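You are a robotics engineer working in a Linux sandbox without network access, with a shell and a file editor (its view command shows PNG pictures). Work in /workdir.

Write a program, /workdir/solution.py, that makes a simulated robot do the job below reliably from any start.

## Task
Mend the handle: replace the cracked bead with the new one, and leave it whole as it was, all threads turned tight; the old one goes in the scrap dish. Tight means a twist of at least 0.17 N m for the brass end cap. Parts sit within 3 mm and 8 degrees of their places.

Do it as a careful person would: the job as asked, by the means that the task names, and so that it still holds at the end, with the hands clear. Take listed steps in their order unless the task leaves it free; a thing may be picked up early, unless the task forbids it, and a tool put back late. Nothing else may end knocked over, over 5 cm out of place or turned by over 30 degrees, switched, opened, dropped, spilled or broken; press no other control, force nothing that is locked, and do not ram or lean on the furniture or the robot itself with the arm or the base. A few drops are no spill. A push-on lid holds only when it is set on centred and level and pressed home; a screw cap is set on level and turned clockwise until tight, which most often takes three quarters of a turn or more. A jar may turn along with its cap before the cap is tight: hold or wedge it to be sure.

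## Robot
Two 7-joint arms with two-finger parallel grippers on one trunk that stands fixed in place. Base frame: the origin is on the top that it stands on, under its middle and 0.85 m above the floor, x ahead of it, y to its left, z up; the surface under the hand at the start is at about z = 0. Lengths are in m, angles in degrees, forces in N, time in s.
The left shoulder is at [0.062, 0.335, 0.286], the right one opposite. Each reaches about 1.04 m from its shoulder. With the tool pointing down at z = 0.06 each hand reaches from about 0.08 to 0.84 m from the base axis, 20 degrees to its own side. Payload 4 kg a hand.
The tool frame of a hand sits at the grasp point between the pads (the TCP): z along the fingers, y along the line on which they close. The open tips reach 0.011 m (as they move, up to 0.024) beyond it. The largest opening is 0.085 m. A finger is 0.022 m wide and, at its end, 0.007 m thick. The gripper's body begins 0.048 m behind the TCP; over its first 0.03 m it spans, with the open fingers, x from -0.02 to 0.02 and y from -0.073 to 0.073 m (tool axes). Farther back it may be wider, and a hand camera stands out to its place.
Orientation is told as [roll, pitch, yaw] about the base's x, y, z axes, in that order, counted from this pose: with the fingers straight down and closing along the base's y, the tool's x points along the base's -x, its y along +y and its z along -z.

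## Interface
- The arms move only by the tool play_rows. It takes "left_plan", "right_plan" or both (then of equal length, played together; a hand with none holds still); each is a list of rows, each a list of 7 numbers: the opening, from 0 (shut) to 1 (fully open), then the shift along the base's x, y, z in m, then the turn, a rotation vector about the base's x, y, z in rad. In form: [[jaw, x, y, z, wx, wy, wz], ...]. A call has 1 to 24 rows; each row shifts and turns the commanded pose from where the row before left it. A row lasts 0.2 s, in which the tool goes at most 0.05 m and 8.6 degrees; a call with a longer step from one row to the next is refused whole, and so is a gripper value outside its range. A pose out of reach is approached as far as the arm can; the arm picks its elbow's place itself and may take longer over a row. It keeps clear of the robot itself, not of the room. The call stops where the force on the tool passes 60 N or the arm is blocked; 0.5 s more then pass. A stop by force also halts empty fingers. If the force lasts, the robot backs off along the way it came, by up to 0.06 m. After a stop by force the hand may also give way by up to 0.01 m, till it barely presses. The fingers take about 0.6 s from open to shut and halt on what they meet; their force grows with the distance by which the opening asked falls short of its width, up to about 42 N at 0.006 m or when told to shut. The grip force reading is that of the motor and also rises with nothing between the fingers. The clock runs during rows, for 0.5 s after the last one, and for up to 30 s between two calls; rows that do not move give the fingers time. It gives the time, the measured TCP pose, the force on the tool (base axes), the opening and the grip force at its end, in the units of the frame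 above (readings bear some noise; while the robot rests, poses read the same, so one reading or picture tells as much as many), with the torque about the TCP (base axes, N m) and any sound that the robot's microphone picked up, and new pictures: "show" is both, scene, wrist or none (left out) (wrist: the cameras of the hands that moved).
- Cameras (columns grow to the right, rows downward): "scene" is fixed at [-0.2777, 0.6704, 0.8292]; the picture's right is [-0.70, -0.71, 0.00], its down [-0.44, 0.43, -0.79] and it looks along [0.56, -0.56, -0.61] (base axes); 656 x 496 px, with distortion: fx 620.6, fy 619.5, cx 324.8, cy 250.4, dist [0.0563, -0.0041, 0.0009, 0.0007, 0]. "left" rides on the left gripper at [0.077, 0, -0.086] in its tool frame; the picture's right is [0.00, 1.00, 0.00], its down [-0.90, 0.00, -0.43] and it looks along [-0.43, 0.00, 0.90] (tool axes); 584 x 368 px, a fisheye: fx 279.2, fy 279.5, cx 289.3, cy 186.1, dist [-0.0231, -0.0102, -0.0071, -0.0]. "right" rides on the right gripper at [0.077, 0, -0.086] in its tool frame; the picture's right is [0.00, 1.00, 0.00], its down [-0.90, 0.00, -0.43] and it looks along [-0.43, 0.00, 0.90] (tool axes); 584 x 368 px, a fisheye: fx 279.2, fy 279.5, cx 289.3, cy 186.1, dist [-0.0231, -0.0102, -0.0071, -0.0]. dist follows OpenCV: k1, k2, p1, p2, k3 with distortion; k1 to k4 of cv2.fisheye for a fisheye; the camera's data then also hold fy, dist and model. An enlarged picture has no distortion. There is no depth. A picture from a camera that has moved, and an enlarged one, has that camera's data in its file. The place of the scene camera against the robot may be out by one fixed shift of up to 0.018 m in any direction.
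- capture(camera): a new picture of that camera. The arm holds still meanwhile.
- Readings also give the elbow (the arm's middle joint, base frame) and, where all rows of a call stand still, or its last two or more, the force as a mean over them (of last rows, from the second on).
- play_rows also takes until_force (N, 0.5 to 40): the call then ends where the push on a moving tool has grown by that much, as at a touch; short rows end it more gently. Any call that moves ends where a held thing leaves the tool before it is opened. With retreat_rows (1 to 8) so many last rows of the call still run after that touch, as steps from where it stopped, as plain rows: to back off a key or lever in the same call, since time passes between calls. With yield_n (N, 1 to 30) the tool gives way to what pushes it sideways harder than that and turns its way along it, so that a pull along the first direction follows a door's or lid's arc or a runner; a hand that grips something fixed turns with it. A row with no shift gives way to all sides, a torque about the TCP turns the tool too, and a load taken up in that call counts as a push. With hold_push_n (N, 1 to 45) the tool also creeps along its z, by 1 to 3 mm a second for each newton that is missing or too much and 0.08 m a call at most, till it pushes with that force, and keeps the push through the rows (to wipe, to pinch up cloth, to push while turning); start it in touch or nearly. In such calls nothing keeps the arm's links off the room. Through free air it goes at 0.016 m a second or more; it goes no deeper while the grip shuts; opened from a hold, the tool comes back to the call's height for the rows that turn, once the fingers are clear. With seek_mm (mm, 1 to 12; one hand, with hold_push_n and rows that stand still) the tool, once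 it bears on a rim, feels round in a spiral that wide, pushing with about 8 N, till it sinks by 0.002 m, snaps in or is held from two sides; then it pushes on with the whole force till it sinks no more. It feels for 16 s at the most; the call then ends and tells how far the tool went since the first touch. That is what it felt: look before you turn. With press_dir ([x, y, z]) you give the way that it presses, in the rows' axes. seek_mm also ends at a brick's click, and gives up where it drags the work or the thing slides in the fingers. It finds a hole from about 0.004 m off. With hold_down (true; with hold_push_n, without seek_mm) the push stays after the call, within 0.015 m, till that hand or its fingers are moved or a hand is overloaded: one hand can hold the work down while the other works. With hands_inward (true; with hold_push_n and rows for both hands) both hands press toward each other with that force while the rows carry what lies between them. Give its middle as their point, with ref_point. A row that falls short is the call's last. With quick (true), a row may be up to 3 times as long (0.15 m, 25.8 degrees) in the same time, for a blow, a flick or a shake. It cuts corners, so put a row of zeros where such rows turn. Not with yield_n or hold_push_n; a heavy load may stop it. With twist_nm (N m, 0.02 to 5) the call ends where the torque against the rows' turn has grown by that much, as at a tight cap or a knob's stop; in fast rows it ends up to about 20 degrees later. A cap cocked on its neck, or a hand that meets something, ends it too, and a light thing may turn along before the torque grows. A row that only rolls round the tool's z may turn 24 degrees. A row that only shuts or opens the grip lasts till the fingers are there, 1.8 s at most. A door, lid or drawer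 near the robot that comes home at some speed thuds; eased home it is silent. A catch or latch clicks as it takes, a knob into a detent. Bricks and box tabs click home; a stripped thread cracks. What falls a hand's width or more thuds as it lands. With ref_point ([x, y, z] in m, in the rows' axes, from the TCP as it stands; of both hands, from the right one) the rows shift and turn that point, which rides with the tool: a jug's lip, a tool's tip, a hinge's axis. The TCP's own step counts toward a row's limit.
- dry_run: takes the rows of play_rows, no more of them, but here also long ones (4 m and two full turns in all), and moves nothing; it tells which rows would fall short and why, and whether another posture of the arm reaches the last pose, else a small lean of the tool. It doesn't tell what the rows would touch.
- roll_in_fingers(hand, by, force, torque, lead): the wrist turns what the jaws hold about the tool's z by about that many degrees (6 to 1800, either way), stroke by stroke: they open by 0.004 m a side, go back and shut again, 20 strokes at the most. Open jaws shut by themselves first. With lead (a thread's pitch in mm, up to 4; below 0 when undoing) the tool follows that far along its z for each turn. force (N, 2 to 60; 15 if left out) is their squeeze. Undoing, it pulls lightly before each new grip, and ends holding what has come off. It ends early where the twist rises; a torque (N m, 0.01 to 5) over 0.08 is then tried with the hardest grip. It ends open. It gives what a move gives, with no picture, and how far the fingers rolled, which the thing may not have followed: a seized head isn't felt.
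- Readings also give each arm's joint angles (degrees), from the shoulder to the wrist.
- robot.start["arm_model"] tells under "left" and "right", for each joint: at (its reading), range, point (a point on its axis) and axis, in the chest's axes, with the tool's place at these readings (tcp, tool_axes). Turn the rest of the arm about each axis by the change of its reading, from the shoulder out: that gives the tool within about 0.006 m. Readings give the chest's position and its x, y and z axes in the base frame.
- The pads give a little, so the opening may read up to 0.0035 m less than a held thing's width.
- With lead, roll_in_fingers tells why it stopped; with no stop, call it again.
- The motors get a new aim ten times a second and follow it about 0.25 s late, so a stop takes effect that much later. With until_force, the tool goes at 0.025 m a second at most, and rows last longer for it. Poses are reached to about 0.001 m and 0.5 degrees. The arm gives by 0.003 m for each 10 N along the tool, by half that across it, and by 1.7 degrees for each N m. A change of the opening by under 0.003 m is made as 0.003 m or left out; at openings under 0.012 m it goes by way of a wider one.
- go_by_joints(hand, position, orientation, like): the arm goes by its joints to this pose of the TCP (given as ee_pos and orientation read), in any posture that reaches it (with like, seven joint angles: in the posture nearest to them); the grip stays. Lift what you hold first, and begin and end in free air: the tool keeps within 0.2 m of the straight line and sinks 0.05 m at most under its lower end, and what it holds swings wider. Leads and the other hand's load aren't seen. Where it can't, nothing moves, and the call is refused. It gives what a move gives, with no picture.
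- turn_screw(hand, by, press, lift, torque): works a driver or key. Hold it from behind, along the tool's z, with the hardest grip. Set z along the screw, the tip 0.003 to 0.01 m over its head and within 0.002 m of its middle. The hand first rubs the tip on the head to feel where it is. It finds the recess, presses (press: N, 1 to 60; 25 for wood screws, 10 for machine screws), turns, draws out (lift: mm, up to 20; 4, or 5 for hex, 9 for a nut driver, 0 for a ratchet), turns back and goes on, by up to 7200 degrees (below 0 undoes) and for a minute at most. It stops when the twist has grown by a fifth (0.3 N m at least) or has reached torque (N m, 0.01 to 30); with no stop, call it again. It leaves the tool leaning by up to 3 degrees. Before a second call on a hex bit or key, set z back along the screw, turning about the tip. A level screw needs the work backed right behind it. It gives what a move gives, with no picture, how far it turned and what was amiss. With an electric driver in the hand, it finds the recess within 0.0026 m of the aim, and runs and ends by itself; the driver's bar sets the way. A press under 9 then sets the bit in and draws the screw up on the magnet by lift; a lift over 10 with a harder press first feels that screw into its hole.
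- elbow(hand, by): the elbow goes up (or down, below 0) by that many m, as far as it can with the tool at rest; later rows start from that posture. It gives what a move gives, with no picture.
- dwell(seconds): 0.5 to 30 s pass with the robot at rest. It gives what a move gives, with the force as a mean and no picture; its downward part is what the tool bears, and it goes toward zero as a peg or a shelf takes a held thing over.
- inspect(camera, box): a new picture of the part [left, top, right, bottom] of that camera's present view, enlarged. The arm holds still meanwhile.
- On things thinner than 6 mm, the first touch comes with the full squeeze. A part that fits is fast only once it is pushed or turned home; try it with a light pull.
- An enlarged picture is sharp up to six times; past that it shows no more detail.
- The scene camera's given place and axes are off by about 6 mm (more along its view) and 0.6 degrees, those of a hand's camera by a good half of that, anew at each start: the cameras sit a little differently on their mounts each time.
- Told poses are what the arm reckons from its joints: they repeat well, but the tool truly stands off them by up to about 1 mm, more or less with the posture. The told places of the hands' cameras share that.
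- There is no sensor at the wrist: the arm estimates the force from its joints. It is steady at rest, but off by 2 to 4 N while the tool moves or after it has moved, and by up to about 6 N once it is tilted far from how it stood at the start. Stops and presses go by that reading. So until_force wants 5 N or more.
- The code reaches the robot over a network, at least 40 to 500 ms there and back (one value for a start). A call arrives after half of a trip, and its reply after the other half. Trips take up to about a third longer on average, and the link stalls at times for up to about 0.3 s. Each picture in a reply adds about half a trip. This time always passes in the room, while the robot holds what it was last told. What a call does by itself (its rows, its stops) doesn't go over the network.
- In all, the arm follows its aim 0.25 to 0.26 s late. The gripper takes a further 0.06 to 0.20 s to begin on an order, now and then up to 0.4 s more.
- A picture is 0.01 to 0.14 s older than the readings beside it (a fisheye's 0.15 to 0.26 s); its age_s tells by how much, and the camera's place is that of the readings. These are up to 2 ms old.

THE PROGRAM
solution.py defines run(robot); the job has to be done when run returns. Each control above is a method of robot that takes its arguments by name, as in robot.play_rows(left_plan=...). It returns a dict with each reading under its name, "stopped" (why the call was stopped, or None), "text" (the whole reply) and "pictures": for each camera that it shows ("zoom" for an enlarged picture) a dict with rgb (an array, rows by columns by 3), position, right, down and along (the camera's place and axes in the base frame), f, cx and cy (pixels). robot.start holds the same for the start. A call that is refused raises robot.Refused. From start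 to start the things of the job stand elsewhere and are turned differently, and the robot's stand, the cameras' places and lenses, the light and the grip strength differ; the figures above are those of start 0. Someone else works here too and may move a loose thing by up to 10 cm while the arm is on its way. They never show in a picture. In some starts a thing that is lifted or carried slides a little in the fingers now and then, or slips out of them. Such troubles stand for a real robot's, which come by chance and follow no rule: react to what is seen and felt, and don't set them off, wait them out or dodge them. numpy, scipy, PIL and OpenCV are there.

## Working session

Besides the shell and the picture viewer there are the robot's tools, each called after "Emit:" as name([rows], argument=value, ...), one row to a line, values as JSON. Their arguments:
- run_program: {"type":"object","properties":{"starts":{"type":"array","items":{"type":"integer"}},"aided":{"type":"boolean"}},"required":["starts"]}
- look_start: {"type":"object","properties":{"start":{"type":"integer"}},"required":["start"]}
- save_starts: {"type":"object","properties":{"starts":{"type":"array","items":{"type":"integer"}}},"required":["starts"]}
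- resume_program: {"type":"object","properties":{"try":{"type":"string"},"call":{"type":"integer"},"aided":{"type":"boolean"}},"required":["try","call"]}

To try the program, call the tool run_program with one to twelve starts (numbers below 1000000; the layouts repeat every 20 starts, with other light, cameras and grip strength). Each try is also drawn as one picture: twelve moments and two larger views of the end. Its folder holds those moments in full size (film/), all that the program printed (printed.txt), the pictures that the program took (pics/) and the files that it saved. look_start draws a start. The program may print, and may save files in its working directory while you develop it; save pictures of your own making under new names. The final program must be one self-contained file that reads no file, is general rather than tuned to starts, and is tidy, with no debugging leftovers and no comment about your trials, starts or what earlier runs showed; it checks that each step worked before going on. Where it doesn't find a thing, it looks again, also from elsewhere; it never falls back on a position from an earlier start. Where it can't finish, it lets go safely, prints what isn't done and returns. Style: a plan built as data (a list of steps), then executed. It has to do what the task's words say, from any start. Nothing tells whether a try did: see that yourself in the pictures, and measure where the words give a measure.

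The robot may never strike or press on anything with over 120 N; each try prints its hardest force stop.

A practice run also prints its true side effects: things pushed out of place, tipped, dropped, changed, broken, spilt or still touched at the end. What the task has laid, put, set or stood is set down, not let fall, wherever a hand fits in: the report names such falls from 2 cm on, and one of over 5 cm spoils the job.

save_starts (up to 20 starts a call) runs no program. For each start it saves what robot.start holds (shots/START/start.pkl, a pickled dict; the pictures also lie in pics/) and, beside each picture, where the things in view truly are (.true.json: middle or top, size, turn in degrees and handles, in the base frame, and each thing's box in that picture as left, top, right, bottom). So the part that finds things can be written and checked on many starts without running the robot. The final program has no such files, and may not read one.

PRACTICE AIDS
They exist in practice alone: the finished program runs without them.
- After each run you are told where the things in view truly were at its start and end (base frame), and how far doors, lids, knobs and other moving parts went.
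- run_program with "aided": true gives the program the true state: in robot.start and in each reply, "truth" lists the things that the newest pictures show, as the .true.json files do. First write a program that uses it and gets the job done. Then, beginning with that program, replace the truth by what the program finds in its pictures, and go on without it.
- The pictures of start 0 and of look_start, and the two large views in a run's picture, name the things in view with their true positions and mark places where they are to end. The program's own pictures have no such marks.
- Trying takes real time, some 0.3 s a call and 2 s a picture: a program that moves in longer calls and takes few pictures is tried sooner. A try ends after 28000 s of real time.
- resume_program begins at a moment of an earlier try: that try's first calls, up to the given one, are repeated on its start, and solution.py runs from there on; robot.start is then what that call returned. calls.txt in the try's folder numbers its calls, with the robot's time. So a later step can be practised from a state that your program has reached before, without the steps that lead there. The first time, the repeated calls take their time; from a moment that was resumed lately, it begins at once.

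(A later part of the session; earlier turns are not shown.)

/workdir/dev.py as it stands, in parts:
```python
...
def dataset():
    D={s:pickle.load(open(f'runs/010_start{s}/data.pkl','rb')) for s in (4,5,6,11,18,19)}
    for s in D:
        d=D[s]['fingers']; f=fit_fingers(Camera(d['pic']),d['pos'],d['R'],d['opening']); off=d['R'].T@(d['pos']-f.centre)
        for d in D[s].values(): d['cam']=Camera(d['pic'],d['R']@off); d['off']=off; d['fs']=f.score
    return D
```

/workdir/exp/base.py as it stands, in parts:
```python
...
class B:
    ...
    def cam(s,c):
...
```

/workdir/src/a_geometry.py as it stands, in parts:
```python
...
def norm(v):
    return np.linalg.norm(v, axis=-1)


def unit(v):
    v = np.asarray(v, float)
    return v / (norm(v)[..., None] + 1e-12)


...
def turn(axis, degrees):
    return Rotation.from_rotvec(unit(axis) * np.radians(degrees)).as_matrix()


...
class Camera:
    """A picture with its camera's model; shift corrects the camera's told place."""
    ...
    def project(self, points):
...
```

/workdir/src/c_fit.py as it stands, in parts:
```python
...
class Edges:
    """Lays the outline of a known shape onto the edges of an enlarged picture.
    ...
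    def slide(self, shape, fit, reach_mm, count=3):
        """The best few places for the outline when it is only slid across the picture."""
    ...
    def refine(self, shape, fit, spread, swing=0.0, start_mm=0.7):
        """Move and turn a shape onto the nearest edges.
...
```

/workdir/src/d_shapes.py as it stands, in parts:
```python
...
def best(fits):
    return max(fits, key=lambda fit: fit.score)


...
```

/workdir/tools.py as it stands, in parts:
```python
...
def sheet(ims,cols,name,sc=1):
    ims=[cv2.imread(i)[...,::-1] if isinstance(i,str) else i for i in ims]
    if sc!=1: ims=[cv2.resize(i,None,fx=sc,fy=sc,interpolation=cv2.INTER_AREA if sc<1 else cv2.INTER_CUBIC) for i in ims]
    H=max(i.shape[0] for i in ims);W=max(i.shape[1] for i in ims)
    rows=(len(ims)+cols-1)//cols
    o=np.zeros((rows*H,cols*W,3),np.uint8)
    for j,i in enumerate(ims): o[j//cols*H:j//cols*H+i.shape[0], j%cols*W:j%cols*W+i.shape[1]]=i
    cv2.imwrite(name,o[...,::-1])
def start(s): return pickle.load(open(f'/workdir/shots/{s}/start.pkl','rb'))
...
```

```bash
cd /workdir && cat dev.py tools.py exp/base.py exp/tune2.py exp/tune_fingers.py
```

```text
from tools import *
for f in sorted(glob.glob('/workdir/src/*.py')): exec(open(f).read())
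np.set_printoptions(precision=2,suppress=True,linewidth=170)
def overlay(cam,shape,f,half=None,k=2,gamma=.7):
    im=cv2.resize(np.uint8(255*(cam.rgb/255.)**gamma),None,fx=k,fy=k,interpolation=cv2.INTER_CUBIC)
    for u in cam.project(shape(cam,f.centre,f.frame)[0]): cv2.circle(im,tuple(np.int32((u*k+.5*(k-1))*16)),20,(255,0,0),-1,cv2.LINE_AA,4)
    if half:
        c=cam.project(f.centre)*k; r=half*cam.scale(f.centre)*k
        im=cv2.resize(cv2.getRectSubPix(im,(int(2*r),int(2*r)),tuple(map(float,c))),(600,600),interpolation=cv2.INTER_AREA)
    return im
def dataset():
    D={s:pickle.load(open(f'runs/010_start{s}/data.pkl','rb')) for s in (4,5,6,11,18,19)}
    for s in D:
        d=D[s]['fingers']; f=fit_fingers(Camera(d['pic']),d['pos'],d['R'],d['opening']); off=d['R'].T@(d['pos']-f.centre)
        for d in D[s].values(): d['cam']=Camera(d['pic'],d['R']@off); d['off']=off; d['fs']=f.score
    return D
import pickle, numpy as np, cv2, json, glob, os
def sheet(ims,cols,name,sc=1):
    ims=[cv2.imread(i)[...,::-1] if isinstance(i,str) else i for i in ims]
    if sc!=1: ims=[cv2.resize(i,None,fx=sc,fy=sc,interpolation=cv2.INTER_AREA if sc<1 else cv2.INTER_CUBIC) for i in ims]
    H=max(i.shape[0] for i in ims);W=max(i.shape[1] for i in ims)
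    rows=(len(ims)+cols-1)//cols
    o=np.zeros((rows*H,cols*W,3),np.uint8)
    for j,i in enumerate(ims): o[j//cols*H:j//cols*H+i.shape[0], j%cols*W:j%cols*W+i.shape[1]]=i
    cv2.imwrite(name,o[...,::-1])
def start(s): return pickle.load(open(f'/workdir/shots/{s}/start.pkl','rb'))
def loadpic(png):
    p=json.load(open(png[:-4]+'.json'))
    p={k:(np.array(v) if isinstance(v,list) else v) for k,v in p.items()}
    p['rgb']=np.ascontiguousarray(cv2.imread(png)[...,::-1]); return p
if __name__=='__main__':
    import sys
    sheet(sys.argv[4:],int(sys.argv[2]),sys.argv[1],float(sys.argv[3]))
import numpy as np, cv2
from scipy.spatial.transform import Rotation as Rot
R0=np.diag([-1.,1,-1])
def ori2R(o): return Rot.from_euler('xyz',o,degrees=True).as_matrix()@R0
def R2ori(R): return Rot.from_matrix(R@R0).as_euler('xyz',degrees=True)
def toolR(az,tilt):
    """fingers lean by tilt from straight down, pointing toward azimuth az; camera on the upper side"""
    return Rot.from_euler('z',az,degrees=True).as_matrix()@Rot.from_euler('y',-tilt,degrees=True).as_matrix()@np.diag([1.,-1,-1])
def project(p,X):
    X=np.asarray(X,float); d=X-p['position']
    c=np.stack([d@p['right'],d@p['down'],d@p['along']],-1)
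    m=p.get('model'); k=p.get('dist')
    if m=='fisheye':
        r=np.hypot(c[...,0],c[...,1])+1e-12; th=np.arctan2(r,c[...,2]); t2=th*th
        s=th*(1+t2*(k[0]+t2*(k[1]+t2*(k[2]+t2*k[3]))))/r
        x,y=c[...,0]*s,c[...,1]*s
    else:
        x,y=c[...,0]/c[...,2],c[...,1]/c[...,2]
        if m=='radial':
            r2=x*x+y*y; s=1+r2*(k[0]+r2*(k[1]+r2*k[4]))
            x,y=x*s+2*k[2]*x*y+k[3]*(r2+2*x*x), y*s+k[2]*(r2+2*y*y)+2*k[3]*x*y
    return np.stack([p['cx']+p['f']*x,p['cy']+p.get('fy',p['f'])*y],-1)
class B:
    def __init__(s,robot):
        s.r=robot; s.last=dict(robot.start); s.jaw={'left':1.,'right':1.}; s.pics=dict(robot.start['pictures'])
    def note(s,r):
        s.last.update({k:v for k,v in r.items() if k!='pictures'}); s.pics.update({k:v for k,v in r.get('pictures',{}).items() if k!='zoom'}); return r
    def pos(s,h): return np.array(s.last[h+'_ee_pos'],float)
    def R(s,h): return ori2R(s.last[h+'_orientation'])
    def brief(s,h,tag=''):
        L=s.last; print(tag,'t',L['t'],'pos',L[h+'_ee_pos'],'ori',L[h+'_orientation'],'F',L[h+'_force'],'T',L[h+'_torque'],'op',L[h+'_opening'],L[h+'_grip_force'],'q',L[h+'_joint angles'],'stop',L['stopped'])
    def rows(s,h,p=None,R=None,jaw=None,step=0.04,deg=8):
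        if jaw is not None: s.jaw[h]=jaw
        d=np.zeros(3) if p is None else np.asarray(p)-s.pos(h)
        w=np.zeros(3) if R is None else Rot.from_matrix(R@s.R(h).T).as_rotvec()
        n=int(max(1,np.ceil(np.linalg.norm(d)/step),np.ceil(np.degrees(np.linalg.norm(w))/deg)))
        return [[s.jaw[h],*map(float,d/n),*map(float,w/n)]]*n
    def play(s,h,rows,**k):
        for i in range(0,len(rows),24):
            r=s.note(s.r.play_rows(**{h+'_plan':rows[i:i+24]},**k))
            if r['stopped']: break
        return r
    def move(s,h,p=None,R=None,jaw=None,step=0.04,deg=8,**k):
        return s.play(h,s.rows(h,p,R,jaw,step,deg),**k)
    def grip(s,h,jaw):
        s.jaw[h]=jaw; return s.play(h,[[jaw,0,0,0,0,0,0]])
    def cam(s,c):
        if c=='scene': return s.pics[c]
        if not hasattr(s,'mount'):
            s.mount={}
        st=s.r.start; p=st['pictures'].get(c)
        if p is None:
            st=s.note(s.r.capture(camera=c)); p=st['pictures'][c]; st=s.last
        if c not in s.mount:
            R=ori2R(st[c+'_orientation']); s.mount[c]=(dict(p),R,np.array(st[c+'_ee_pos']))
        p,R,t=s.mount[c]; D=s.R(c)@R.T
        q=dict(p); q['position']=s.pos(c)+D@(p['position']-t)
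        for k in('right','down','along'): q[k]=D@p[k]
        return q
    def zoom(s,c,X,half):
        p=s.cam(c); X=np.asarray(X,float); u=project(p,X); r=half*p['f']/np.linalg.norm(X-p['position'])
        H,W=p['rgb'].shape[:2]
        box=[max(0,u[0]-r),max(0,u[1]-r),min(W,u[0]+r),min(H,u[1]+r)]
        return s.note(s.r.inspect(camera=c,box=[int(round(b)) for b in box]))['pictures']['zoom']
    def truth(s):
        return {t['name']:t for t in s.last['truth'] if 'centre' in t}
def extra(r):
    keys=('t:','left_','right_','chest')
    return ' | '.join(l for l in r['text'].split('\n') if not l.startswith(keys))
exec(open('dev.py').read())
D=dataset(); print([(D[s]['fingers']['off']*1e3,round(D[s]['fingers']['fs'],2)) for s in D])
B=[(D[s][n],np.array(D[s][n]['truth']['new bead']['centre'])) for s in(4,5,6,11) for n in('new_pre','newfar')]+[(D[s]['new_held'],D[s]['new_held']['pos']+D[s]['new_held']['R']@[-.005,0,.014]) for s in (4,5,6,11)]
EB=[Edges(d['cam'],c) for d,c in B]
FB=[best(e.refine(bead_shape,g,0.003,5) for g in e.slide(bead_shape,Fit(c,np.eye(3)),4)) for e,(d,c) in zip(EB,B)]
def setb(p):
    global BEAD_FACE,BEAD_BORE,BEAD_CLOUD
    p=np.array(p)*1e-3; BEAD_FACE,BEAD_BORE=p[:2]
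    BEAD_CLOUD=np.concatenate([circle(r,s*h,48) for r,h in[(p[0],.0105),(p[2],p[3]),(p[4],.0034),(.0135,0)] for s in(1,-1)])
def descend(q,cost,steps):
    for st in steps:
        for k in range(len(q)): q=min([q+np.eye(len(q))[k]*st*j for j in(0,-2,-1,1,2)],key=cost)
    print(q,cost(q)); return q
def cb(q): setb(q); return -np.mean([e.refine(bead_shape,f,0.003,5,0.25).score for e,f in zip(EB,FB)])
q=descend(np.array([9.5,3.1,12.3,6.8,13.2]),cb,(.15,.05)); setb(q)
FB=[e.refine(bead_shape,f,0.003,5) for e,f in zip(EB,FB)]
for f,(d,c) in zip(FB,B): print((f.centre-c)*1e3,d['R'].T@(f.centre-d['pos'])*1e3,np.degrees(f.axis[:2]),round(f.score,2))
C=[(D[s][n],np.array(D[s][n]['truth']['purple bead']['centre'])*[1,1,0]+[0,0,.2225],turn(UP,0 if s==18 else 90)) for s in D for n in('cap_high','cap_low','cap_held')]
EC=[Edges(d['cam'],c) for d,c,F in C]
FC=[best(e.refine(cap_shape,g,0.003,[1,1,5]) for g in e.slide(cap_shape,Fit(c,F),3)) for e,(d,c,F) in zip(EC,C)]
def cc(q):
    global CAP_RADIUS,CAP_WALL,CAP_RING_RADIUS,CAP_RING_WIRE,CAP_RING_MIDDLE
    CAP_RADIUS,CAP_WALL,CAP_RING_RADIUS,CAP_RING_WIRE,CAP_RING_MIDDLE=np.array(q)*1e-3
    return -np.mean([e.refine(cap_shape,f,0.003,[1,1,5],0.4).score for e,f in list(zip(EC,FC))[::2]])
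q=descend(np.array([12.6,9.5,7.8,1.9,19.3]),cc,(.4,.3,.1)); cc(q)
FC=[e.refine(cap_shape,f,0.003,[1,1,5]) for e,f in zip(EC,FC)]
print(np.array([[*(f.centre-c)*1e3,f.score] for f,(d,c,F) in zip(FC,C)]).reshape(6,12))
sheet([overlay(B[i][0]['cam'],bead_shape,FB[i],.017) for i in(0,9,11)]+[overlay(C[i][0]['cam'],cap_shape,FC[i],.024) for i in(3,8,14)],3,'view/a.png',.85)
from tools import *
exec(open('src/a_geometry.py').read()); exec(open('src/c_fit.py').read())
from scipy.optimize import minimize
np.set_printoptions(precision=2,suppress=True,linewidth=160)
D={s:pickle.load(open(f'runs/010_start{s}/data.pkl','rb')) for s in (4,5,6,11,18,19)}
items=[D[s][n] for s in D for n in('fingers','fingersR')]
def mk(w,p):
    t0,t1,t2,z0,z1,z2,xw=np.array(p)*1e-3
    def shape(cam,c,F):
        E=[]
        for s in(-1,1):
            def seg(a,b,n):
                P=line(a,b,n)*[1,s,1]; E.append((c+P@F.T,np.tile(F@unit(P[1]-P[0]),(n,1))))
            h=w/2+t0
            seg([xw,h+t1,z0+.001],[xw,h+t1,z1-.002],20)
            seg([xw,h+t2,z0+.001],[xw,h+t2,z1-.002],20)
            seg([-xw,h,z0+.002],[-xw,h,z1-.003],20)
            seg([xw,h+t1+.0007,z0],[xw,h+t2-.0007,z0],10)
            seg([xw,h+.0007,z1],[xw,h+t2-.0007,z1],10)
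            seg([-xw,h+.0003,z0],[-xw,h+.002,z0],4)
            seg([.007,h,z2],[-.005,h,z2],10)
            seg([.009,h,z0],[-.009,h,z0],10)
        return joined(*E)
    return shape
E=[Edges(Camera(d['pic']),d['pos']) for d in items]
def fitall(p):
    out=[]
    for d,e in zip(items,E):
        sh=mk(d['opening'],p)
        out.append(max((e.refine(sh,g,0.005) for k in(-6,-3,0,3,6) for g in e.slide(sh,Fit(d['pos']+k*1e-3*e.camera.axes[2],d['R']),8,1)),key=lambda f:f.score))
    return out
p=np.array([0,1.4,6.6,-16,18.5,21,11.])
for it in range(3):
    F=fitall(p)
    def cost(q): return -np.mean([e.refine(mk(d['opening'],[*q,11]),f,0.005,start_mm=0.25).score for d,e,f in list(zip(items,E,F))[::2]])
    q=p[:6].copy()
    for st in(0.3,0.1):
        for k in range(6):
            c=[q+np.eye(6)[k]*st*j for j in(-2,-1,0,1,2)]; q=min(c,key=cost)
    p[:6]=q; print(p,cost(q))
F=fitall(p)
O=np.array([d['R'].T@(f.centre-d['pos'])*1e3 for d,f in zip(items,F)])
print(np.c_[O,[f.score for f in F]],O.mean(0))
ims=[]
for d,e,f in list(zip(items,E,F))[1:9:2]:
    im=cv2.resize(np.uint8(255*(e.camera.rgb/255.)**.7),None,fx=2,fy=2,interpolation=cv2.INTER_CUBIC)
    for u in e.outline(mk(d['opening'],p),f)[1]: cv2.circle(im,tuple(np.int32((u*2+.5)*16)),24,(255,0,0),-1,cv2.LINE_AA,4)
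    ims.append(im[180:820,700:1080])
sheet(ims,4,'view/a.png',1)
```

```bash
cd /workdir && cat > src/b_parts.py <<'EOF'
# ---------------------------------------------------------------- the parts

BEAD_HEIGHT, BEAD_RADIUS, BEAD_FACE, BEAD_BORE = 0.021, 0.0135, 0.0094, 0.0031
BEAD_PROFILE = [(BEAD_FACE, 0.0105), (0.01235, 0.0068), (0.01325, 0.0034), (BEAD_RADIUS, 0.0)]
CAP_RADIUS, CAP_WALL = 0.0128, 0.0099
CAP_RING_RADIUS, CAP_RING_WIRE, CAP_RING_MIDDLE = 0.0081, 0.0022, 0.0188
ROD_RADIUS = 0.0025


EOF
cat > exp/gauge.py <<'EOF'
exec(open('dev.py').read())
D=dataset()
for s in D:
    print('start',s,'off',D[s]['fingers']['off']*1e3,D[s]['fingers']['fs'])
    for n in ('new_pre','newfar','cap_high','cap_low','cap_held'):
        if n not in D[s]: continue
        d=D[s][n]; cam=d['cam']
        if n.startswith('new'):
            if s>11: continue
            c=np.array(d['truth']['new bead']['centre']); e=Edges(cam,c)
            f=best(e.refine(bead_shape,g,0.003,5) for g in e.slide(bead_shape,Fit(c,np.eye(3)),4))
        else:
            c=np.array(d['truth']['purple bead']['centre'])*[1,1,0]+[0,0,.2227]; e=Edges(cam,c)
            f=best(e.refine(cap_shape,g,0.003,[1,1,5]) for g in e.slide(cap_shape,Fit(c,turn(UP,0 if s==18 else 90)),3))
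        err=f.centre-c; ray=unit(c-cam.origin); rt=cam.axes[0]; dn=np.cross(ray,rt)
        print('   %-9s'%n,'tool',d['R'].T@err*1e3,'ray/right/down',np.array([ray@err,rt@err,dn@err])*1e3,'dist',round(norm(c-cam.origin),3),round(f.score,2), 'truth', c)
EOF
python3 - < exp/gauge.py
```

```text
start 4 off [-0.13 -0.69 -0.02] 0.9354755409821007
   new_pre   tool [-0.19 -0.34 -1.24] ray/right/down [-0.76 -0.34  0.99] dist 0.165 0.91 truth [0.05 0.08 0.01]
   newfar    tool [-1.2  -2.3  -1.22] ray/right/down [-1.45 -2.3   1.39] dist 0.485 0.86 truth [0.05 0.08 0.01]
   cap_high  tool [-2.15 -0.05  2.52] ray/right/down [ 3.23 -0.05  0.74] dist 0.167 0.91 truth [0.21 0.   0.22]
   cap_low   tool [-2.27 -0.14  1.61] ray/right/down [ 2.63 -0.14  0.91] dist 0.131 0.92 truth [0.21 0.   0.22]
   cap_held  tool [-2.3  -0.14  1.67] ray/right/down [ 2.7  -0.14  0.89] dist 0.131 0.84 truth [0.21 0.   0.22]
start 5 off [-4.42  4.13 -2.68] 0.9374875771866449
   new_pre   tool [ 0.03  0.51 -0.86] ray/right/down [-0.66  0.51  0.56] dist 0.165 0.9 truth [0.15 0.21 0.02]
   newfar    tool [ 1.65 -0.2  -1.81] ray/right/down [-2.35 -0.2  -0.44] dist 0.476 0.9 truth [0.15 0.21 0.02]
   cap_high  tool [-1.38  0.38  1.82] ray/right/down [2.23 0.38 0.44] dist 0.168 0.88 truth [0.21 0.   0.22]
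   cap_low   tool [-1.72  0.27  1.13] ray/right/down [1.89 0.27 0.8 ] dist 0.131 0.91 truth [0.21 0.   0.22]
   cap_held  tool [-1.78  0.27  1.18] ray/right/down [1.96 0.27 0.82] dist 0.131 0.83 truth [0.21 0.   0.22]
start 6 off [-3.34 -2.13  1.12] 0.9294656071612646
   new_pre   tool [ 0.52  0.24 -1.68] ray/right/down [-1.57  0.24  0.79] dist 0.163 0.91 truth [0.06 0.07 0.01]
   newfar    tool [ 0.64  0.08 -1.68] ray/right/down [-1.71  0.08 -0.27] dist 0.481 0.88 truth [0.06 0.07 0.01]
   cap_high  tool [-0.73  0.23  1.92] ray/right/down [ 2.05  0.23 -0.21] dist 0.165 0.9 truth [0.21 0.   0.22]
   cap_low   tool [-1.29  0.07  1.11] ray/right/down [1.65 0.07 0.42] dist 0.128 0.91 truth [0.21 0.   0.22]
   cap_held  tool [-1.34  0.13  1.2 ] ray/right/down [1.76 0.13 0.4 ] dist 0.128 0.85 truth [0.21 0.   0.22]
start 11 off [-2.23 -1.77 -0.26] 0.9379158408431547
   new_pre   tool [-0.21  0.4  -1.76] ray/right/down [-1.11  0.4   1.37] dist 0.165 0.93 truth [0.14 0.26 0.01]
   newfar    tool [-1.66  2.85 -2.51] ray/right/down [0.06 2.85 2.59] dist 0.503 0.92 truth [0.14 0.26 0.01]
   cap_high  tool [-2.14  0.93  1.69] ray/right/down [2.48 0.92 1.15] dist 0.167 0.92 truth [0.21 0.   0.22]
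   cap_low   tool [-1.84  0.59  1.16] ray/right/down [2.02 0.58 0.82] dist 0.131 0.92 truth [0.21 0.   0.22]
   cap_held  tool [-1.83  0.67  1.1 ] ray/right/down [1.96 0.66 0.85] dist 0.131 0.86 truth [0.21 0.   0.22]
start 18 off [0.68 0.93 1.09] 0.9109589598636805
   cap_high  tool [-1.43 -0.64  2.04] ray/right/down [ 2.48 -0.64  0.32] dist 0.166 0.91 truth [0.65 0.24 0.22]
   cap_low   tool [-1.49 -0.38  1.08] ray/right/down [ 1.76 -0.38  0.56] dist 0.13 0.91 truth [0.65 0.24 0.22]
   cap_held  tool [-1.32 -0.47  1.15] ray/right/down [ 1.71 -0.47  0.39] dist 0.13 0.83 truth [0.65 0.24 0.22]
start 19 off [-1.77  2.27  1.43] 0.8711459525995016
   cap_high  tool [-1.92 -0.12  2.55] ray/right/down [ 3.15 -0.11  0.56] dist 0.165 0.89 truth [0.21 0.   0.22]
   cap_low   tool [-1.88 -0.27  1.49] ray/right/down [ 2.31 -0.27  0.66] dist 0.129 0.93 truth [0.21 0.   0.22]
   cap_held  tool [-1.96 -0.08  1.54] ray/right/down [ 2.39 -0.08  0.71] dist 0.129 0.84 truth [0.21 0.   0.22]
```

```bash
cd /workdir && ls shots/0 shots/0/pics && python3 tools.py view/a.png 3 0.9 shots/{0,7,11,12,18,19}/pics/*scene.png && python3 - <<'EOF'
from tools import *
s=start(0)
print(s.keys())
for j in s['arm_model']['left']['joints'] if 'joints' in s['arm_model']['left'] else s['arm_model']['left'].items(): print(j)
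print(json.load(open(glob.glob('shots/0/pics/*scene.true.json')[0])))
EOF
```

```text
shots/0:
pics
start.pkl

shots/0/pics:
000_left.json
000_left.png
000_left.true.json
000_right.json
000_right.png
000_right.true.json
000_scene.json
000_scene.png
000_scene.true.json
dict_keys(['stopped', 'text', 't', 'left_ee_pos', 'left_orientation', 'left_force', 'left_torque', 'left_opening', 'left_grip_force', 'left_joint angles', 'left_elbow', 'right_ee_pos', 'right_orientation', 'right_force', 'right_torque', 'right_opening', 'right_grip_force', 'right_joint angles', 'right_elbow', 'chest position', 'chest axes', 'pictures', 'arm_model'])
('at', [20.48, 5.19, -14.35, 80.08, 1.29, 94.89, 145.24])
('range', [[-175.0, 175.0], [-126.0, 126.0], [-175.0, 175.0], [2.0, 145.0], [-175.0, 175.0], [-117.0, 117.0], [-175.0, 175.0]])
('point', [[0.06, 0.33, -0.1283], [0.0619, 0.335, 0.0], [0.0819, 0.3343, 0.2096], [0.0961, 0.3225, 0.4192], [0.2633, 0.1991, 0.4371], [0.35, 0.1389, 0.4461], [0.3499, 0.1388, 0.2787]])
('axis', [[0.0, 0.0, -1.0], [0.3499, 0.9368, 0.0], [0.0847, -0.0316, 0.9959], [0.5702, 0.8212, -0.0224], [0.8195, -0.5667, 0.0852], [0.5687, 0.8225, 0.0], [-0.0001, 0.0, -1.0]])
('slides', [False, False, False, False, False, False, False])
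('tcp', [0.3499, 0.1388, 0.1366])
('tool_axes', [[-1.0, -0.0017, 0.0001], [-0.0017, 1.0, 0.0], [-0.0001, 0.0, -1.0]])
{'time_s': 0.0, 'things': [{'name': 'brown bead', 'centre': [0.208, 0.0, 0.081], 'size': [0.027, 0.027, 0.021], 'yaw': -90.0, 'tilt': 0, 'foot_top_z': [0.071, 0.092], 'box': [396, 296, 411, 309]}, {'name': 'orange bead', 'centre': [0.208, 0.0, 0.102], 'size': [0.027, 0.027, 0.021], 'yaw': -90.0, 'tilt': 0, 'foot_top_z': [0.092, 0.113], 'box': [397, 287, 412, 301]}, {'name': 'new bead', 'centre': [0.044, 0.123, 0.011], 'size': [0.027, 0.027, 0.021], 'yaw': -138.0, 'tilt': 180, 'foot_top_z': [0.0, 0.021], 'box': [421, 412, 439, 430]}, {'name': 'green bead', 'centre': [0.208, 0.0, 0.144], 'size': [0.027, 0.027, 0.021], 'yaw': -90.0, 'tilt': 0, 'foot_top_z': [0.134, 0.155], 'box': [398, 270, 414, 283]}, {'name': 'teal bead', 'centre': [0.208, 0.0, 0.165], 'size': [0.027, 0.027, 0.021], 'yaw': -90.0, 'tilt': 0, 'foot_top_z': [0.155, 0.176], 'box': [399, 260, 415, 273]}, {'name': 'blue bead', 'centre': [0.208, 0.0, 0.186], 'size': [0.027, 0.027, 0.021], 'yaw': -90.0, 'tilt': 0, 'foot_top_z': [0.176, 0.197], 'box': [400, 250, 417, 263]}, {'name': 'purple bead', 'centre': [0.208, 0.0, 0.207], 'size': [0.027, 0.027, 0.021], 'yaw': -90.0, 'tilt': 0, 'foot_top_z': [0.197, 0.218], 'box': [401, 241, 418, 254]}, {'name': 'brass end cap', 'centre': [0.208, 0.0, 0.235], 'size': [0.025, 0.025, 0.034], 'yaw': -90.0, 'tilt': 0, 'foot_top_z': [0.218, 0.251], 'box': [402, 222, 418, 245]}, {'name': 'cracked bead', 'centre': [0.208, 0.0, 0.123], 'size': [0.027, 0.027, 0.021], 'yaw': -90.0, 'tilt': 0, 'foot_top_z': [0.113, 0.134], 'box': [397, 279, 413, 291]}, {'name': 'scrap dish', 'top': [0.238, -0.14, 0.013], 'size': [0.08, 0.08], 'yaw': -90.0}, {'name': 'eyelet press lever',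 'centre': [0.395, -0.48, 0.299], 'handles': [[0.335, -0.48, 0.378]], 'moves': 'turns', 'axis': [0.0, -1.0, 0.0], 'pivot': [0.49, -0.48, 0.185], 'now': -0.0, 'shut_open': [0.0, 50.0], 'box': [433, 31, 539, 125]}, {'name': 'scrap dish', 'centre': [0.238, -0.14, 0.019], 'size': [0.09, 0.09, 0.02], 'yaw': -90.0, 'tilt': 0, 'foot_top_z': [0.009, 0.029], 'box': [411, 262, 464, 307]}, {'name': 'handle vice', 'centre': [0.212, 0.0, 0.119], 'size': [0.09, 0.108, 0.22], 'yaw': -90.0, 'tilt': 0, 'foot_top_z': [0.009, 0.229], 'box': [365, 295, 436, 356]}]}
```

View /workdir/view/a.png

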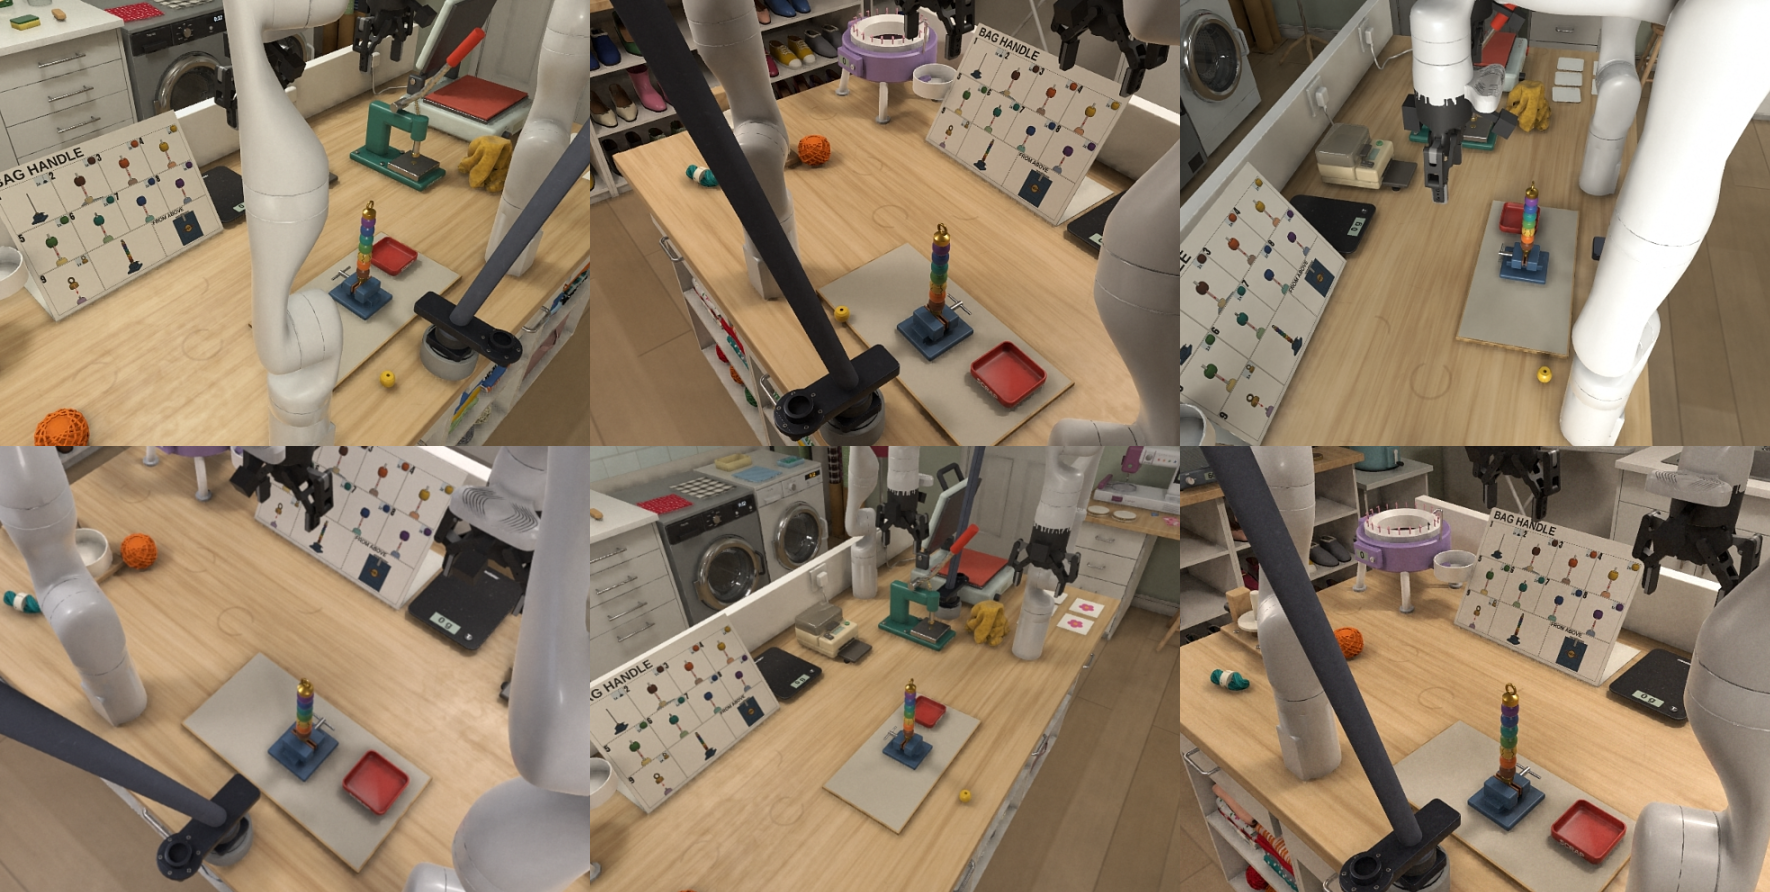

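```bash
cd /workdir && python3 tools.py view/a.png 4 0.8 shots/{0,7,12,18}/pics/*left.png shots/{0,7,12,18}/pics/*right.png && python3 - <<'EOF'
from tools import *
for s in range(20):
    S=start(s)
    T={}
    for c in('scene','left','right'):
        for t in json.load(open(f'shots/{s}/pics/000_{c}.true.json'))['things']:
            if 'centre' in t: T.setdefault(t['name'],[t,[]])[1].append(c[0])
    nb=T.get('new bead')
    print(s,'purple',T['purple bead'][1],'new',nb and (nb[0]['centre'],nb[0]['tilt'],nb[0]['yaw'],nb[1]),'dish',T['scrap dish'][0]['centre'],T['scrap dish'][1],S['left_ee_pos'],S['right_ee_pos'])
EOF
```

```text
0 purple ['s', 'l', 'r'] new ([0.044, 0.123, 0.011], 180, -138.0, ['s', 'l', 'r']) dish [0.238, -0.14, 0.019] ['s', 'l', 'r'] [0.3498, 0.1389, 0.4226] [0.3376, -0.1658, 0.4292]
1 purple ['s', 'l', 'r'] new ([0.11, 0.203, 0.02], 0, 17.0, ['s', 'l', 'r']) dish [0.238, -0.14, 0.019] ['s', 'l', 'r'] [0.3543, 0.1274, 0.4311] [0.3499, -0.1369, 0.4025]
2 purple ['s', 'l', 'r'] new ([0.143, 0.201, 0.02], 0, -39.0, ['s', 'l', 'r']) dish [0.238, -0.14, 0.019] ['s', 'l', 'r'] [0.3433, 0.1542, 0.3953] [0.4399, -0.1335, 0.3489]
3 purple ['s', 'l', 'r'] new ([0.137, 0.18, 0.02], 0, 176.0, ['s', 'l', 'r']) dish [0.238, -0.14, 0.019] ['s', 'l', 'r'] [0.3476, 0.143, 0.4592] [0.4345, -0.1494, 0.3487]
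4 purple ['s', 'l', 'r'] new ([0.051, 0.083, 0.011], 0, 114.0, ['s', 'l', 'r']) dish [0.238, -0.14, 0.019] ['s', 'l', 'r'] [0.4177, 0.1931, 0.3806] [0.4013, -0.2244, 0.3925]
5 purple ['s', 'l', 'r'] new ([0.15, 0.207, 0.02], 0, 68.0, ['s', 'l', 'r']) dish [0.238, -0.14, 0.019] ['s', 'l', 'r'] [0.3306, 0.1791, 0.4313] [0.4341, -0.1523, 0.3486]
6 purple ['s', 'l', 'r'] new ([0.059, 0.073, 0.011], 0, 137.0, ['s', 'l', 'r']) dish [0.238, -0.14, 0.019] ['s', 'l', 'r'] [0.3488, 0.1408, 0.4237] [0.4137, -0.1995, 0.3812]Traceback (most recent call last):
  File "<stdin>", line 9, in <module>
KeyError: 'scrap dish'
```

View /workdir/view/a.png

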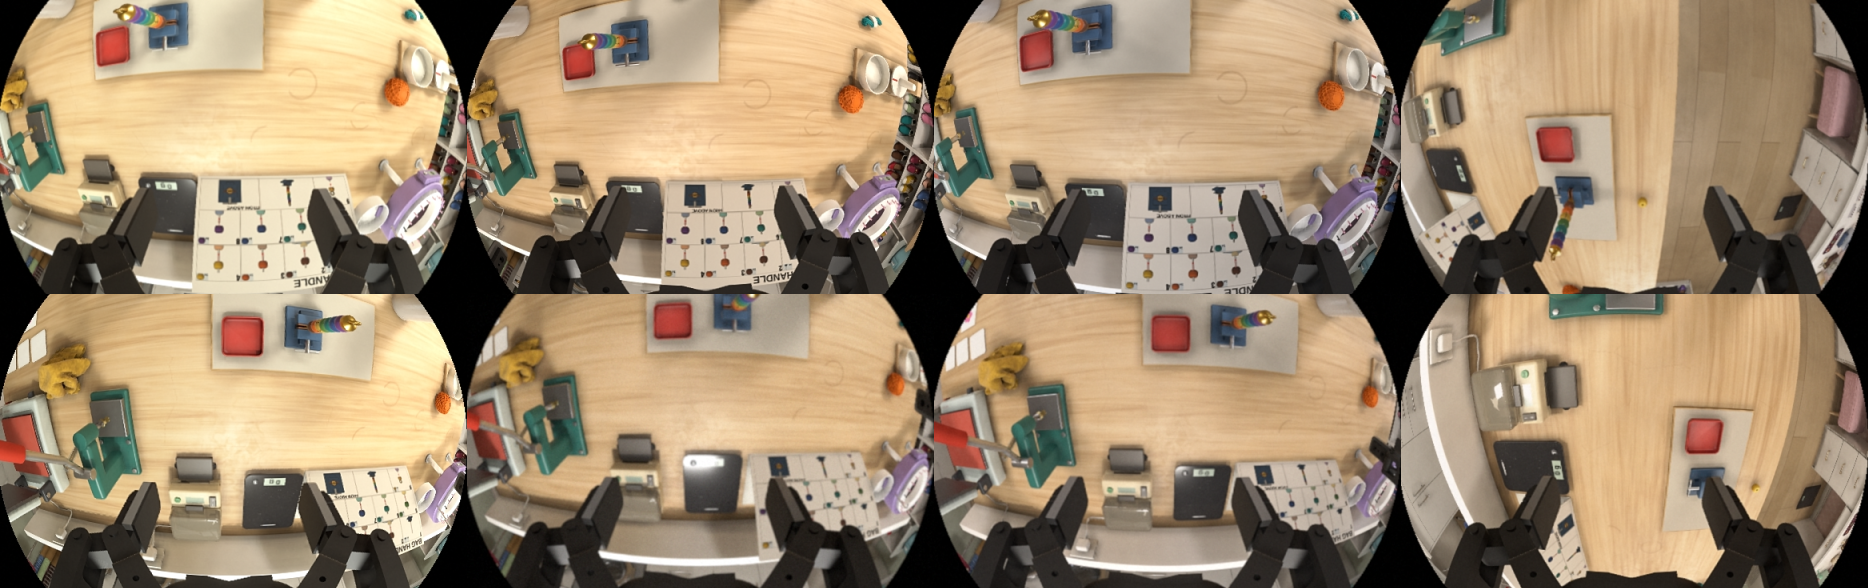

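```bash
cd /workdir && cat > exp/colours.py <<'EOF'
exec(open('dev.py').read())
import collections
C=collections.defaultdict(list)
for s in range(20):
    S=start(s)
    T={}
    for c in('scene','left','right'):
        cam=Camera(S['pictures'][c]); hsv=cv2.cvtColor(cam.rgb,cv2.COLOR_RGB2HSV_FULL)
        for t in json.load(open(f'shots/{s}/pics/000_{c}.true.json'))['things']:
            if 'centre' in t:
                T.setdefault(t['name'],t)
                if 'bead' in t['name'] or 'dish' in t['name'] or 'cap' in t['name']:
                    b=t['box']; u=np.array([(b[0]+b[2])/2,(b[1]+b[3])/2])
                    if not(3<u[0]<cam.size[0]-4 and 3<u[1]<cam.size[1]-4): continue
                    if c!='scene' and 'bead' in t['name'] and 'new' not in t['name']: continue
                    if c=='scene' and 'bead' in t['name']:
                        P=np.array(t['centre']); v=unit((cam.origin-P)*FLAT)
                        u=u+cam.project(P+v*.0135)-cam.project(P)
                    x,y=np.int32(u.round())
                    rgb=np.median(cam.rgb[y-1:y+2,x-1:x+2].reshape(-1,3),0)
                    h=cv2.cvtColor(np.uint8(rgb)[None,None],cv2.COLOR_RGB2HSV_FULL)[0,0]
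                    C[t['name']+c[0].replace('r','l')].append([int(h[0]*360./256),int(h[1]/2.55),int(h[2]/2.55)])
    nb=T.get('new bead')
    print(s,nb and (nb['centre'],nb['tilt'],nb['yaw']))
for n,v in C.items():
    v=np.array(v); print(n,len(v)); print(v.T[:,:26])
EOF
python3 - < exp/colours.py
```

```text
0 ([0.044, 0.123, 0.011], 180, -138.0)Traceback (most recent call last):
  File "<stdin>", line 13, in <module>
KeyError: 'box'
```

```bash
cd /workdir && sed -i "s/if 'bead' in t\['name'\] or 'dish' in t\['name'\] or 'cap' in t\['name'\]:/if 'box' in t and ('bead' in t['name'] or 'dish' in t['name'] or 'cap' in t['name']):/" exp/colours.py && python3 - < exp/colours.py
```

```text
0 ([0.044, 0.123, 0.011], 180, -138.0)
1 ([0.11, 0.203, 0.02], 0, 17.0)
2 ([0.143, 0.201, 0.02], 0, -39.0)
3 ([0.137, 0.18, 0.02], 0, 176.0)
4 ([0.051, 0.083, 0.011], 0, 114.0)
5 ([0.15, 0.207, 0.02], 0, 68.0)
6 ([0.059, 0.073, 0.011], 0, 137.0)
7 ([0.099, 0.172, 0.02], 0, -71.0)
8 ([0.121, 0.2, 0.02], 0, 148.0)
9 ([0.053, 0.141, 0.011], 180, 169.0)
10 ([0.114, 0.124, 0.02], 0, -37.0)
11 ([0.139, 0.256, 0.011], 180, 103.0)
12 ([0.08, 0.044, 0.014], 90, 91.0)
13 ([0.099, 0.174, 0.02], 0, 41.0)
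14 ([0.102, 0.123, 0.02], 0, 12.0)
15 ([0.14, 0.228, 0.011], 0, 106.0)
16 ([0.118, 0.144, 0.02], 0, 177.0)
17 ([0.169, 0.235, 0.011], 0, -132.0)
18 ([0.69, 0.427, 0.011], 0, 27.0)
19 ([0.071, 0.054, 0.014], 90, -90.0)
brown beads 20
[[22 25 40 32 29 32 40 25 33 23 36 35 28 26 35 36 23 23 23 21]
 [60 56 58 45 65 64 59 64 68 66 59 57 40 65 54 64 60 59 60 62]
 [34 23 20 23 36 27 30 20 25 51 29 43 23 19 28 26 39 43 32 23]]
orange beads 20
[[22 21 21 19 21 21 26 19 18 23 18 23 16 18 18 19 21 21 22 19]
 [75 70 65 58 76 65 51 70 76 74 66 70 57 65 56 61 72 66 57 70]
 [61 47 27 28 71 38 41 34 34 96 37 76 24 31 33 34 70 70 45 38]]
new beads 17
[[40 37 43 37 40 47 33 37 39 39 45 33 42 40 43 43 39]
 [79 62 64 76 72 65 75 74 82 76 70 70 69 78 70 69 74]
 [58 43 41 49 38 46 36 44 39 54 93 38 41 33 61 76 58]]
green beads 20
[[56 63 40 43 67 64 67 70 57 84 46 91 37 47 54 60 90 78 47 74]
 [50 46 62 61 52 41 46 50 54 52 54 49 66 54 47 47 48 43 56 49]
 [44 30 46 42 45 27 45 22 30 65 36 58 47 25 34 32 45 56 56 26]]
teal beads 20
[[158 139  97 115 156 149 149 108 112 163 142 168 105 123 130 127 177 164 126 153]
 [ 49  34  43  34  54  32  37  27  35  57  29  60  39  30  30  29  61  51  32  47]
 [ 38  33  29  31  44  27  46  21  26  62  29  57  28  22  35  30  50  54  42  27]]
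blue beads 20
[[216 194 165 178 213 210 192 202 203 210 203 216 178 220 184 189 216 209 208 222]
 [ 50  45  47  47  51  37  58  27  31  53  30  58  52  29  45  39  57  56  47  29]
 [ 37  29  29  29  44  28  46  18  24  56  27  60  27  21  32  29  52  58  38  22]]
purple beads 20
[[282 267 229 225 278 264 255 309 278 281 299 271 227 313 233 265 265 255 277 307]
 [ 41  33  36  46  38  32  43  24  28  40  29  45  46  30  34  28  46  40  33  33]
 [ 35  32  29  31  41  32  47  20  27  60  29  58  30  21  39  32  48  60  38  24]]
brass end caps 20
[[37 39 36 37 36 36 43 35 36 36 35 37 36 36 39 37 37 37 37 35]
 [80 78 80 76 82 75 78 80 80 81 78 80 76 81 78 78 78 78 83 83]
 [36 39 43 39 38 35 37 41 49 36 44 34 41 38 37 43 37 41 34 37]]
cracked beads 20
[[37 32 21 23 33 19 26 30 19 37 26 28 18 30 22 23 33 32 28 35]
 [66 66 78 75 67 67 63 69 80 68 69 65 76 70 69 71 63 65 70 71]
 [63 47 48 47 70 43 63 36 45 93 50 89 47 38 50 48 69 81 61 46]]
scrap dishs 13
[[ 5  2  5  2  4  4  4  4  5  4  5 25  5]
 [72 64 65 58 72 50 65 74 69 65 64 70 61]
 [65 64 62 60 56 48 60 45 43 65 65 69 71]]
brass end capl 27
[[ 42  39  47  40  40  40  43  43  37  36  40  39  36  42  36  40  39  39   0   0  39  37  39  39  40  39]
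 [ 73  74  42  69  76  70  60  45  74  65  77  74  76  68  77  69  69  78   0 100  69  72  67  68  55  71]
 [ 55  59  77  55  47  47  70 100  60  69  36  54  53  56  48  54  51  45   0   0  62  40  63  55  66  54]]
scrap dishl 23
[[  5   5   1   2   5   4   4   5   2   2   4   5   5   4   4   4   4   5   4   5   4   5   7]
 [ 71  68  61  67  68  69  63  67  62  63  68  70  73  68  68  75  69  70  70  63  69  71  76]
 [ 85  84  67  71  66  61  72  63  71 100  73  47  48  62  62  69  74  77  76  77  58  65  70]]
new beadl 11
[[46 47 42 45 47 43 42 46 43 43 42]
 [69 72 74 76 56 76 71 82 64 66 69]
 [88 81 83 70 87 87 89 68 89 80 79]]
```

```bash
cd /workdir && cat > exp/colours.py <<'EOF'
exec(open('dev.py').read())
import collections
C=collections.defaultdict(list)
names=['brown','orange','cracked','green','teal','blue','purple']
ims=[]
for s in range(20):
    S=start(s)
    T={t['name']:t for t in json.load(open(f'shots/{s}/pics/000_scene.true.json'))['things']}
    cam=Camera(S['pictures']['scene'])
    P=np.array(T['green bead']['centre']); b=T['green bead']['box']
    du=np.array([(b[0]+b[2])/2,(b[1]+b[3])/2])-cam.project(P)
    hsv=cv2.cvtColor(cv2.GaussianBlur(cam.rgb,(0,0),.8).astype(np.float32)/255,cv2.COLOR_RGB2HSV)
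    for k,n in enumerate(names):
        Q=P+UP*.021*(k-3)+unit((cam.origin-P)*FLAT)*.0135
        x,y=np.int32((cam.project(Q)+du).round()); C[n].append(hsv[y,x]*[1,100,100])
    for n,Q in (('vice',P*FLAT+[.03,.035,.03]),('board',P*FLAT+[0.07,.07,.009]),('table',P*FLAT+[0.25,.07,.0])):
        x,y=np.int32((cam.project(Q)+du).round()); C[n].append(hsv[y,x]*[1,100,100])
    x,y=np.int32(cam.project(P)+du); ims.append(cv2.resize(cam.rgb[y-75:y+75,x-30:x+30],None,fx=3,fy=3,interpolation=cv2.INTER_CUBIC))
    print(s,du.round(),end='; ')
for n,v in C.items():
    v=np.int32(v); print(n,len(v)); print(v.T[:,:26])
sheet(ims,10,'view/a.png')
EOF
python3 - < exp/colours.py
```

```text
0 [1. 0.]; 1 [-9. -8.]; 2 [-2. -7.]; 3 [ 7. 10.]; 4 [-5. -4.]; 5 [-11.   7.]; 6 [-5.  7.]; 7 [ 3. -9.]; 8 [-15.  -1.]; 9 [-4. -3.]; 10 [17.  7.]; 11 [10.  9.]; 12 [-3. 10.]; 13 [-11.  -7.]; 14 [-2.  8.]; 15 [-8. 11.]; 16 [-6.  9.]; 17 [ 4. -7.]; 18 [-6.  3.]; 19 [ 5. 11.]; brown 20
[[31 32 35 31 28 29 39 25 34 23 33 27 27 25 37 33 24 30 30 23]
 [56 60 60 50 64 60 54 61 64 66 61 61 20 61 62 55 59 54 62 62]
 [34 26 21 24 38 29 34 19 24 53 31 45 20 19 29 27 39 47 30 24]]
orange 20
[[21 19 21 19 20 17 19 19 19 23 18 23 17 19 19 20 22 20 19 18]
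 [64 63 66 60 69 63 52 70 73 73 66 73 57 69 59 63 75 64 61 67]
 [54 44 28 29 61 37 43 31 36 92 38 84 25 36 34 35 74 70 46 37]]
cracked 20
[[30 30 23 23 33 25 27 27 26 38 26 39 18 29 23 25 37 33 26 29]
 [66 66 78 75 68 66 64 71 74 67 69 64 76 71 67 70 63 64 70 68]
 [63 47 48 48 70 39 61 37 47 96 50 90 47 38 50 47 72 83 63 47]]
green 20
[[57 63 40 45 60 61 68 64 48 75 46 89 37 54 48 61 88 74 49 69]
 [44 48 62 57 52 44 44 50 58 53 54 48 65 53 53 48 47 43 53 48]
 [47 32 45 40 46 27 47 22 32 63 35 59 47 25 36 33 47 58 51 26]]
teal 20
[[144 143  96 117 155 148 147 116 115 162 134 166  97 134 135 126 173 162 132 134]
 [ 39  35  44  34  50  31  43  27  35  56  32  58  43  30  34  31  58  49  35  29]
 [ 41  32  30  31  43  28  45  21  27  60  30  58  29  21  35  32  46  56  42  26]]
blue 20
[[208 197 168 179 201 207 199 207 190 210 187 208 175 216 191 195 216 205 189 210]
 [ 38  44  43  49  47  38  58  23  29  54  32  56  54  27  42  34  55  54  40  27]
 [ 38  30  28  29  44  28  46  18  23  54  27  56  27  21  35  30  51  59  38  23]]
purple 20
[[288 267 224 228 272 272 242 317 277 288 284 267 228 304 241 267 275 251 268 306]
 [ 34  34  39  45  36  37  42  31  27  42  30  44  45  27  31  26  45  39  33  28]
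 [ 35  31  29  31  41  29  45  21  26  56  30  59  30  21  39  32  50  61  40  24]]
vice 20
[[207 213  31  21 212  19 209  19  19 207  19 210  33  17  19  19 210 212 211  20]
 [ 34  38  71  69  32  59  42  70  72  33  77  45  66  62  67  64  43  44  39  62]
 [ 38  40  49  51  31  30  41  26  45  30  51  28  50  27  41  34  30  38  26  27]]
board 20
[[ 43  43 161 126  23  32 149  35  35  32  76  39 213  32  46  39  40  34  37  20]
 [  7   8  52  28  10  11   4  73  69  17  48  15  40  72   8  71  16  10  19  75]
 [ 77  67  26  37  55  68  55  33  50  58  29  59  37  45  57  37  66  70  69  53]]
table 20
[[ 35  33  33  34  26 269 200  32  33  34  31  35  31  33  35  37  36  33  33  32]
 [ 20  27  42  35  11   4  11  42  41  42  38  40  36  40  34  37  40  33  41  43]
 [ 71  83  76  72  81  57  82  77  89  75  89  61  76  80  60  78  70  80  74  80]]
```

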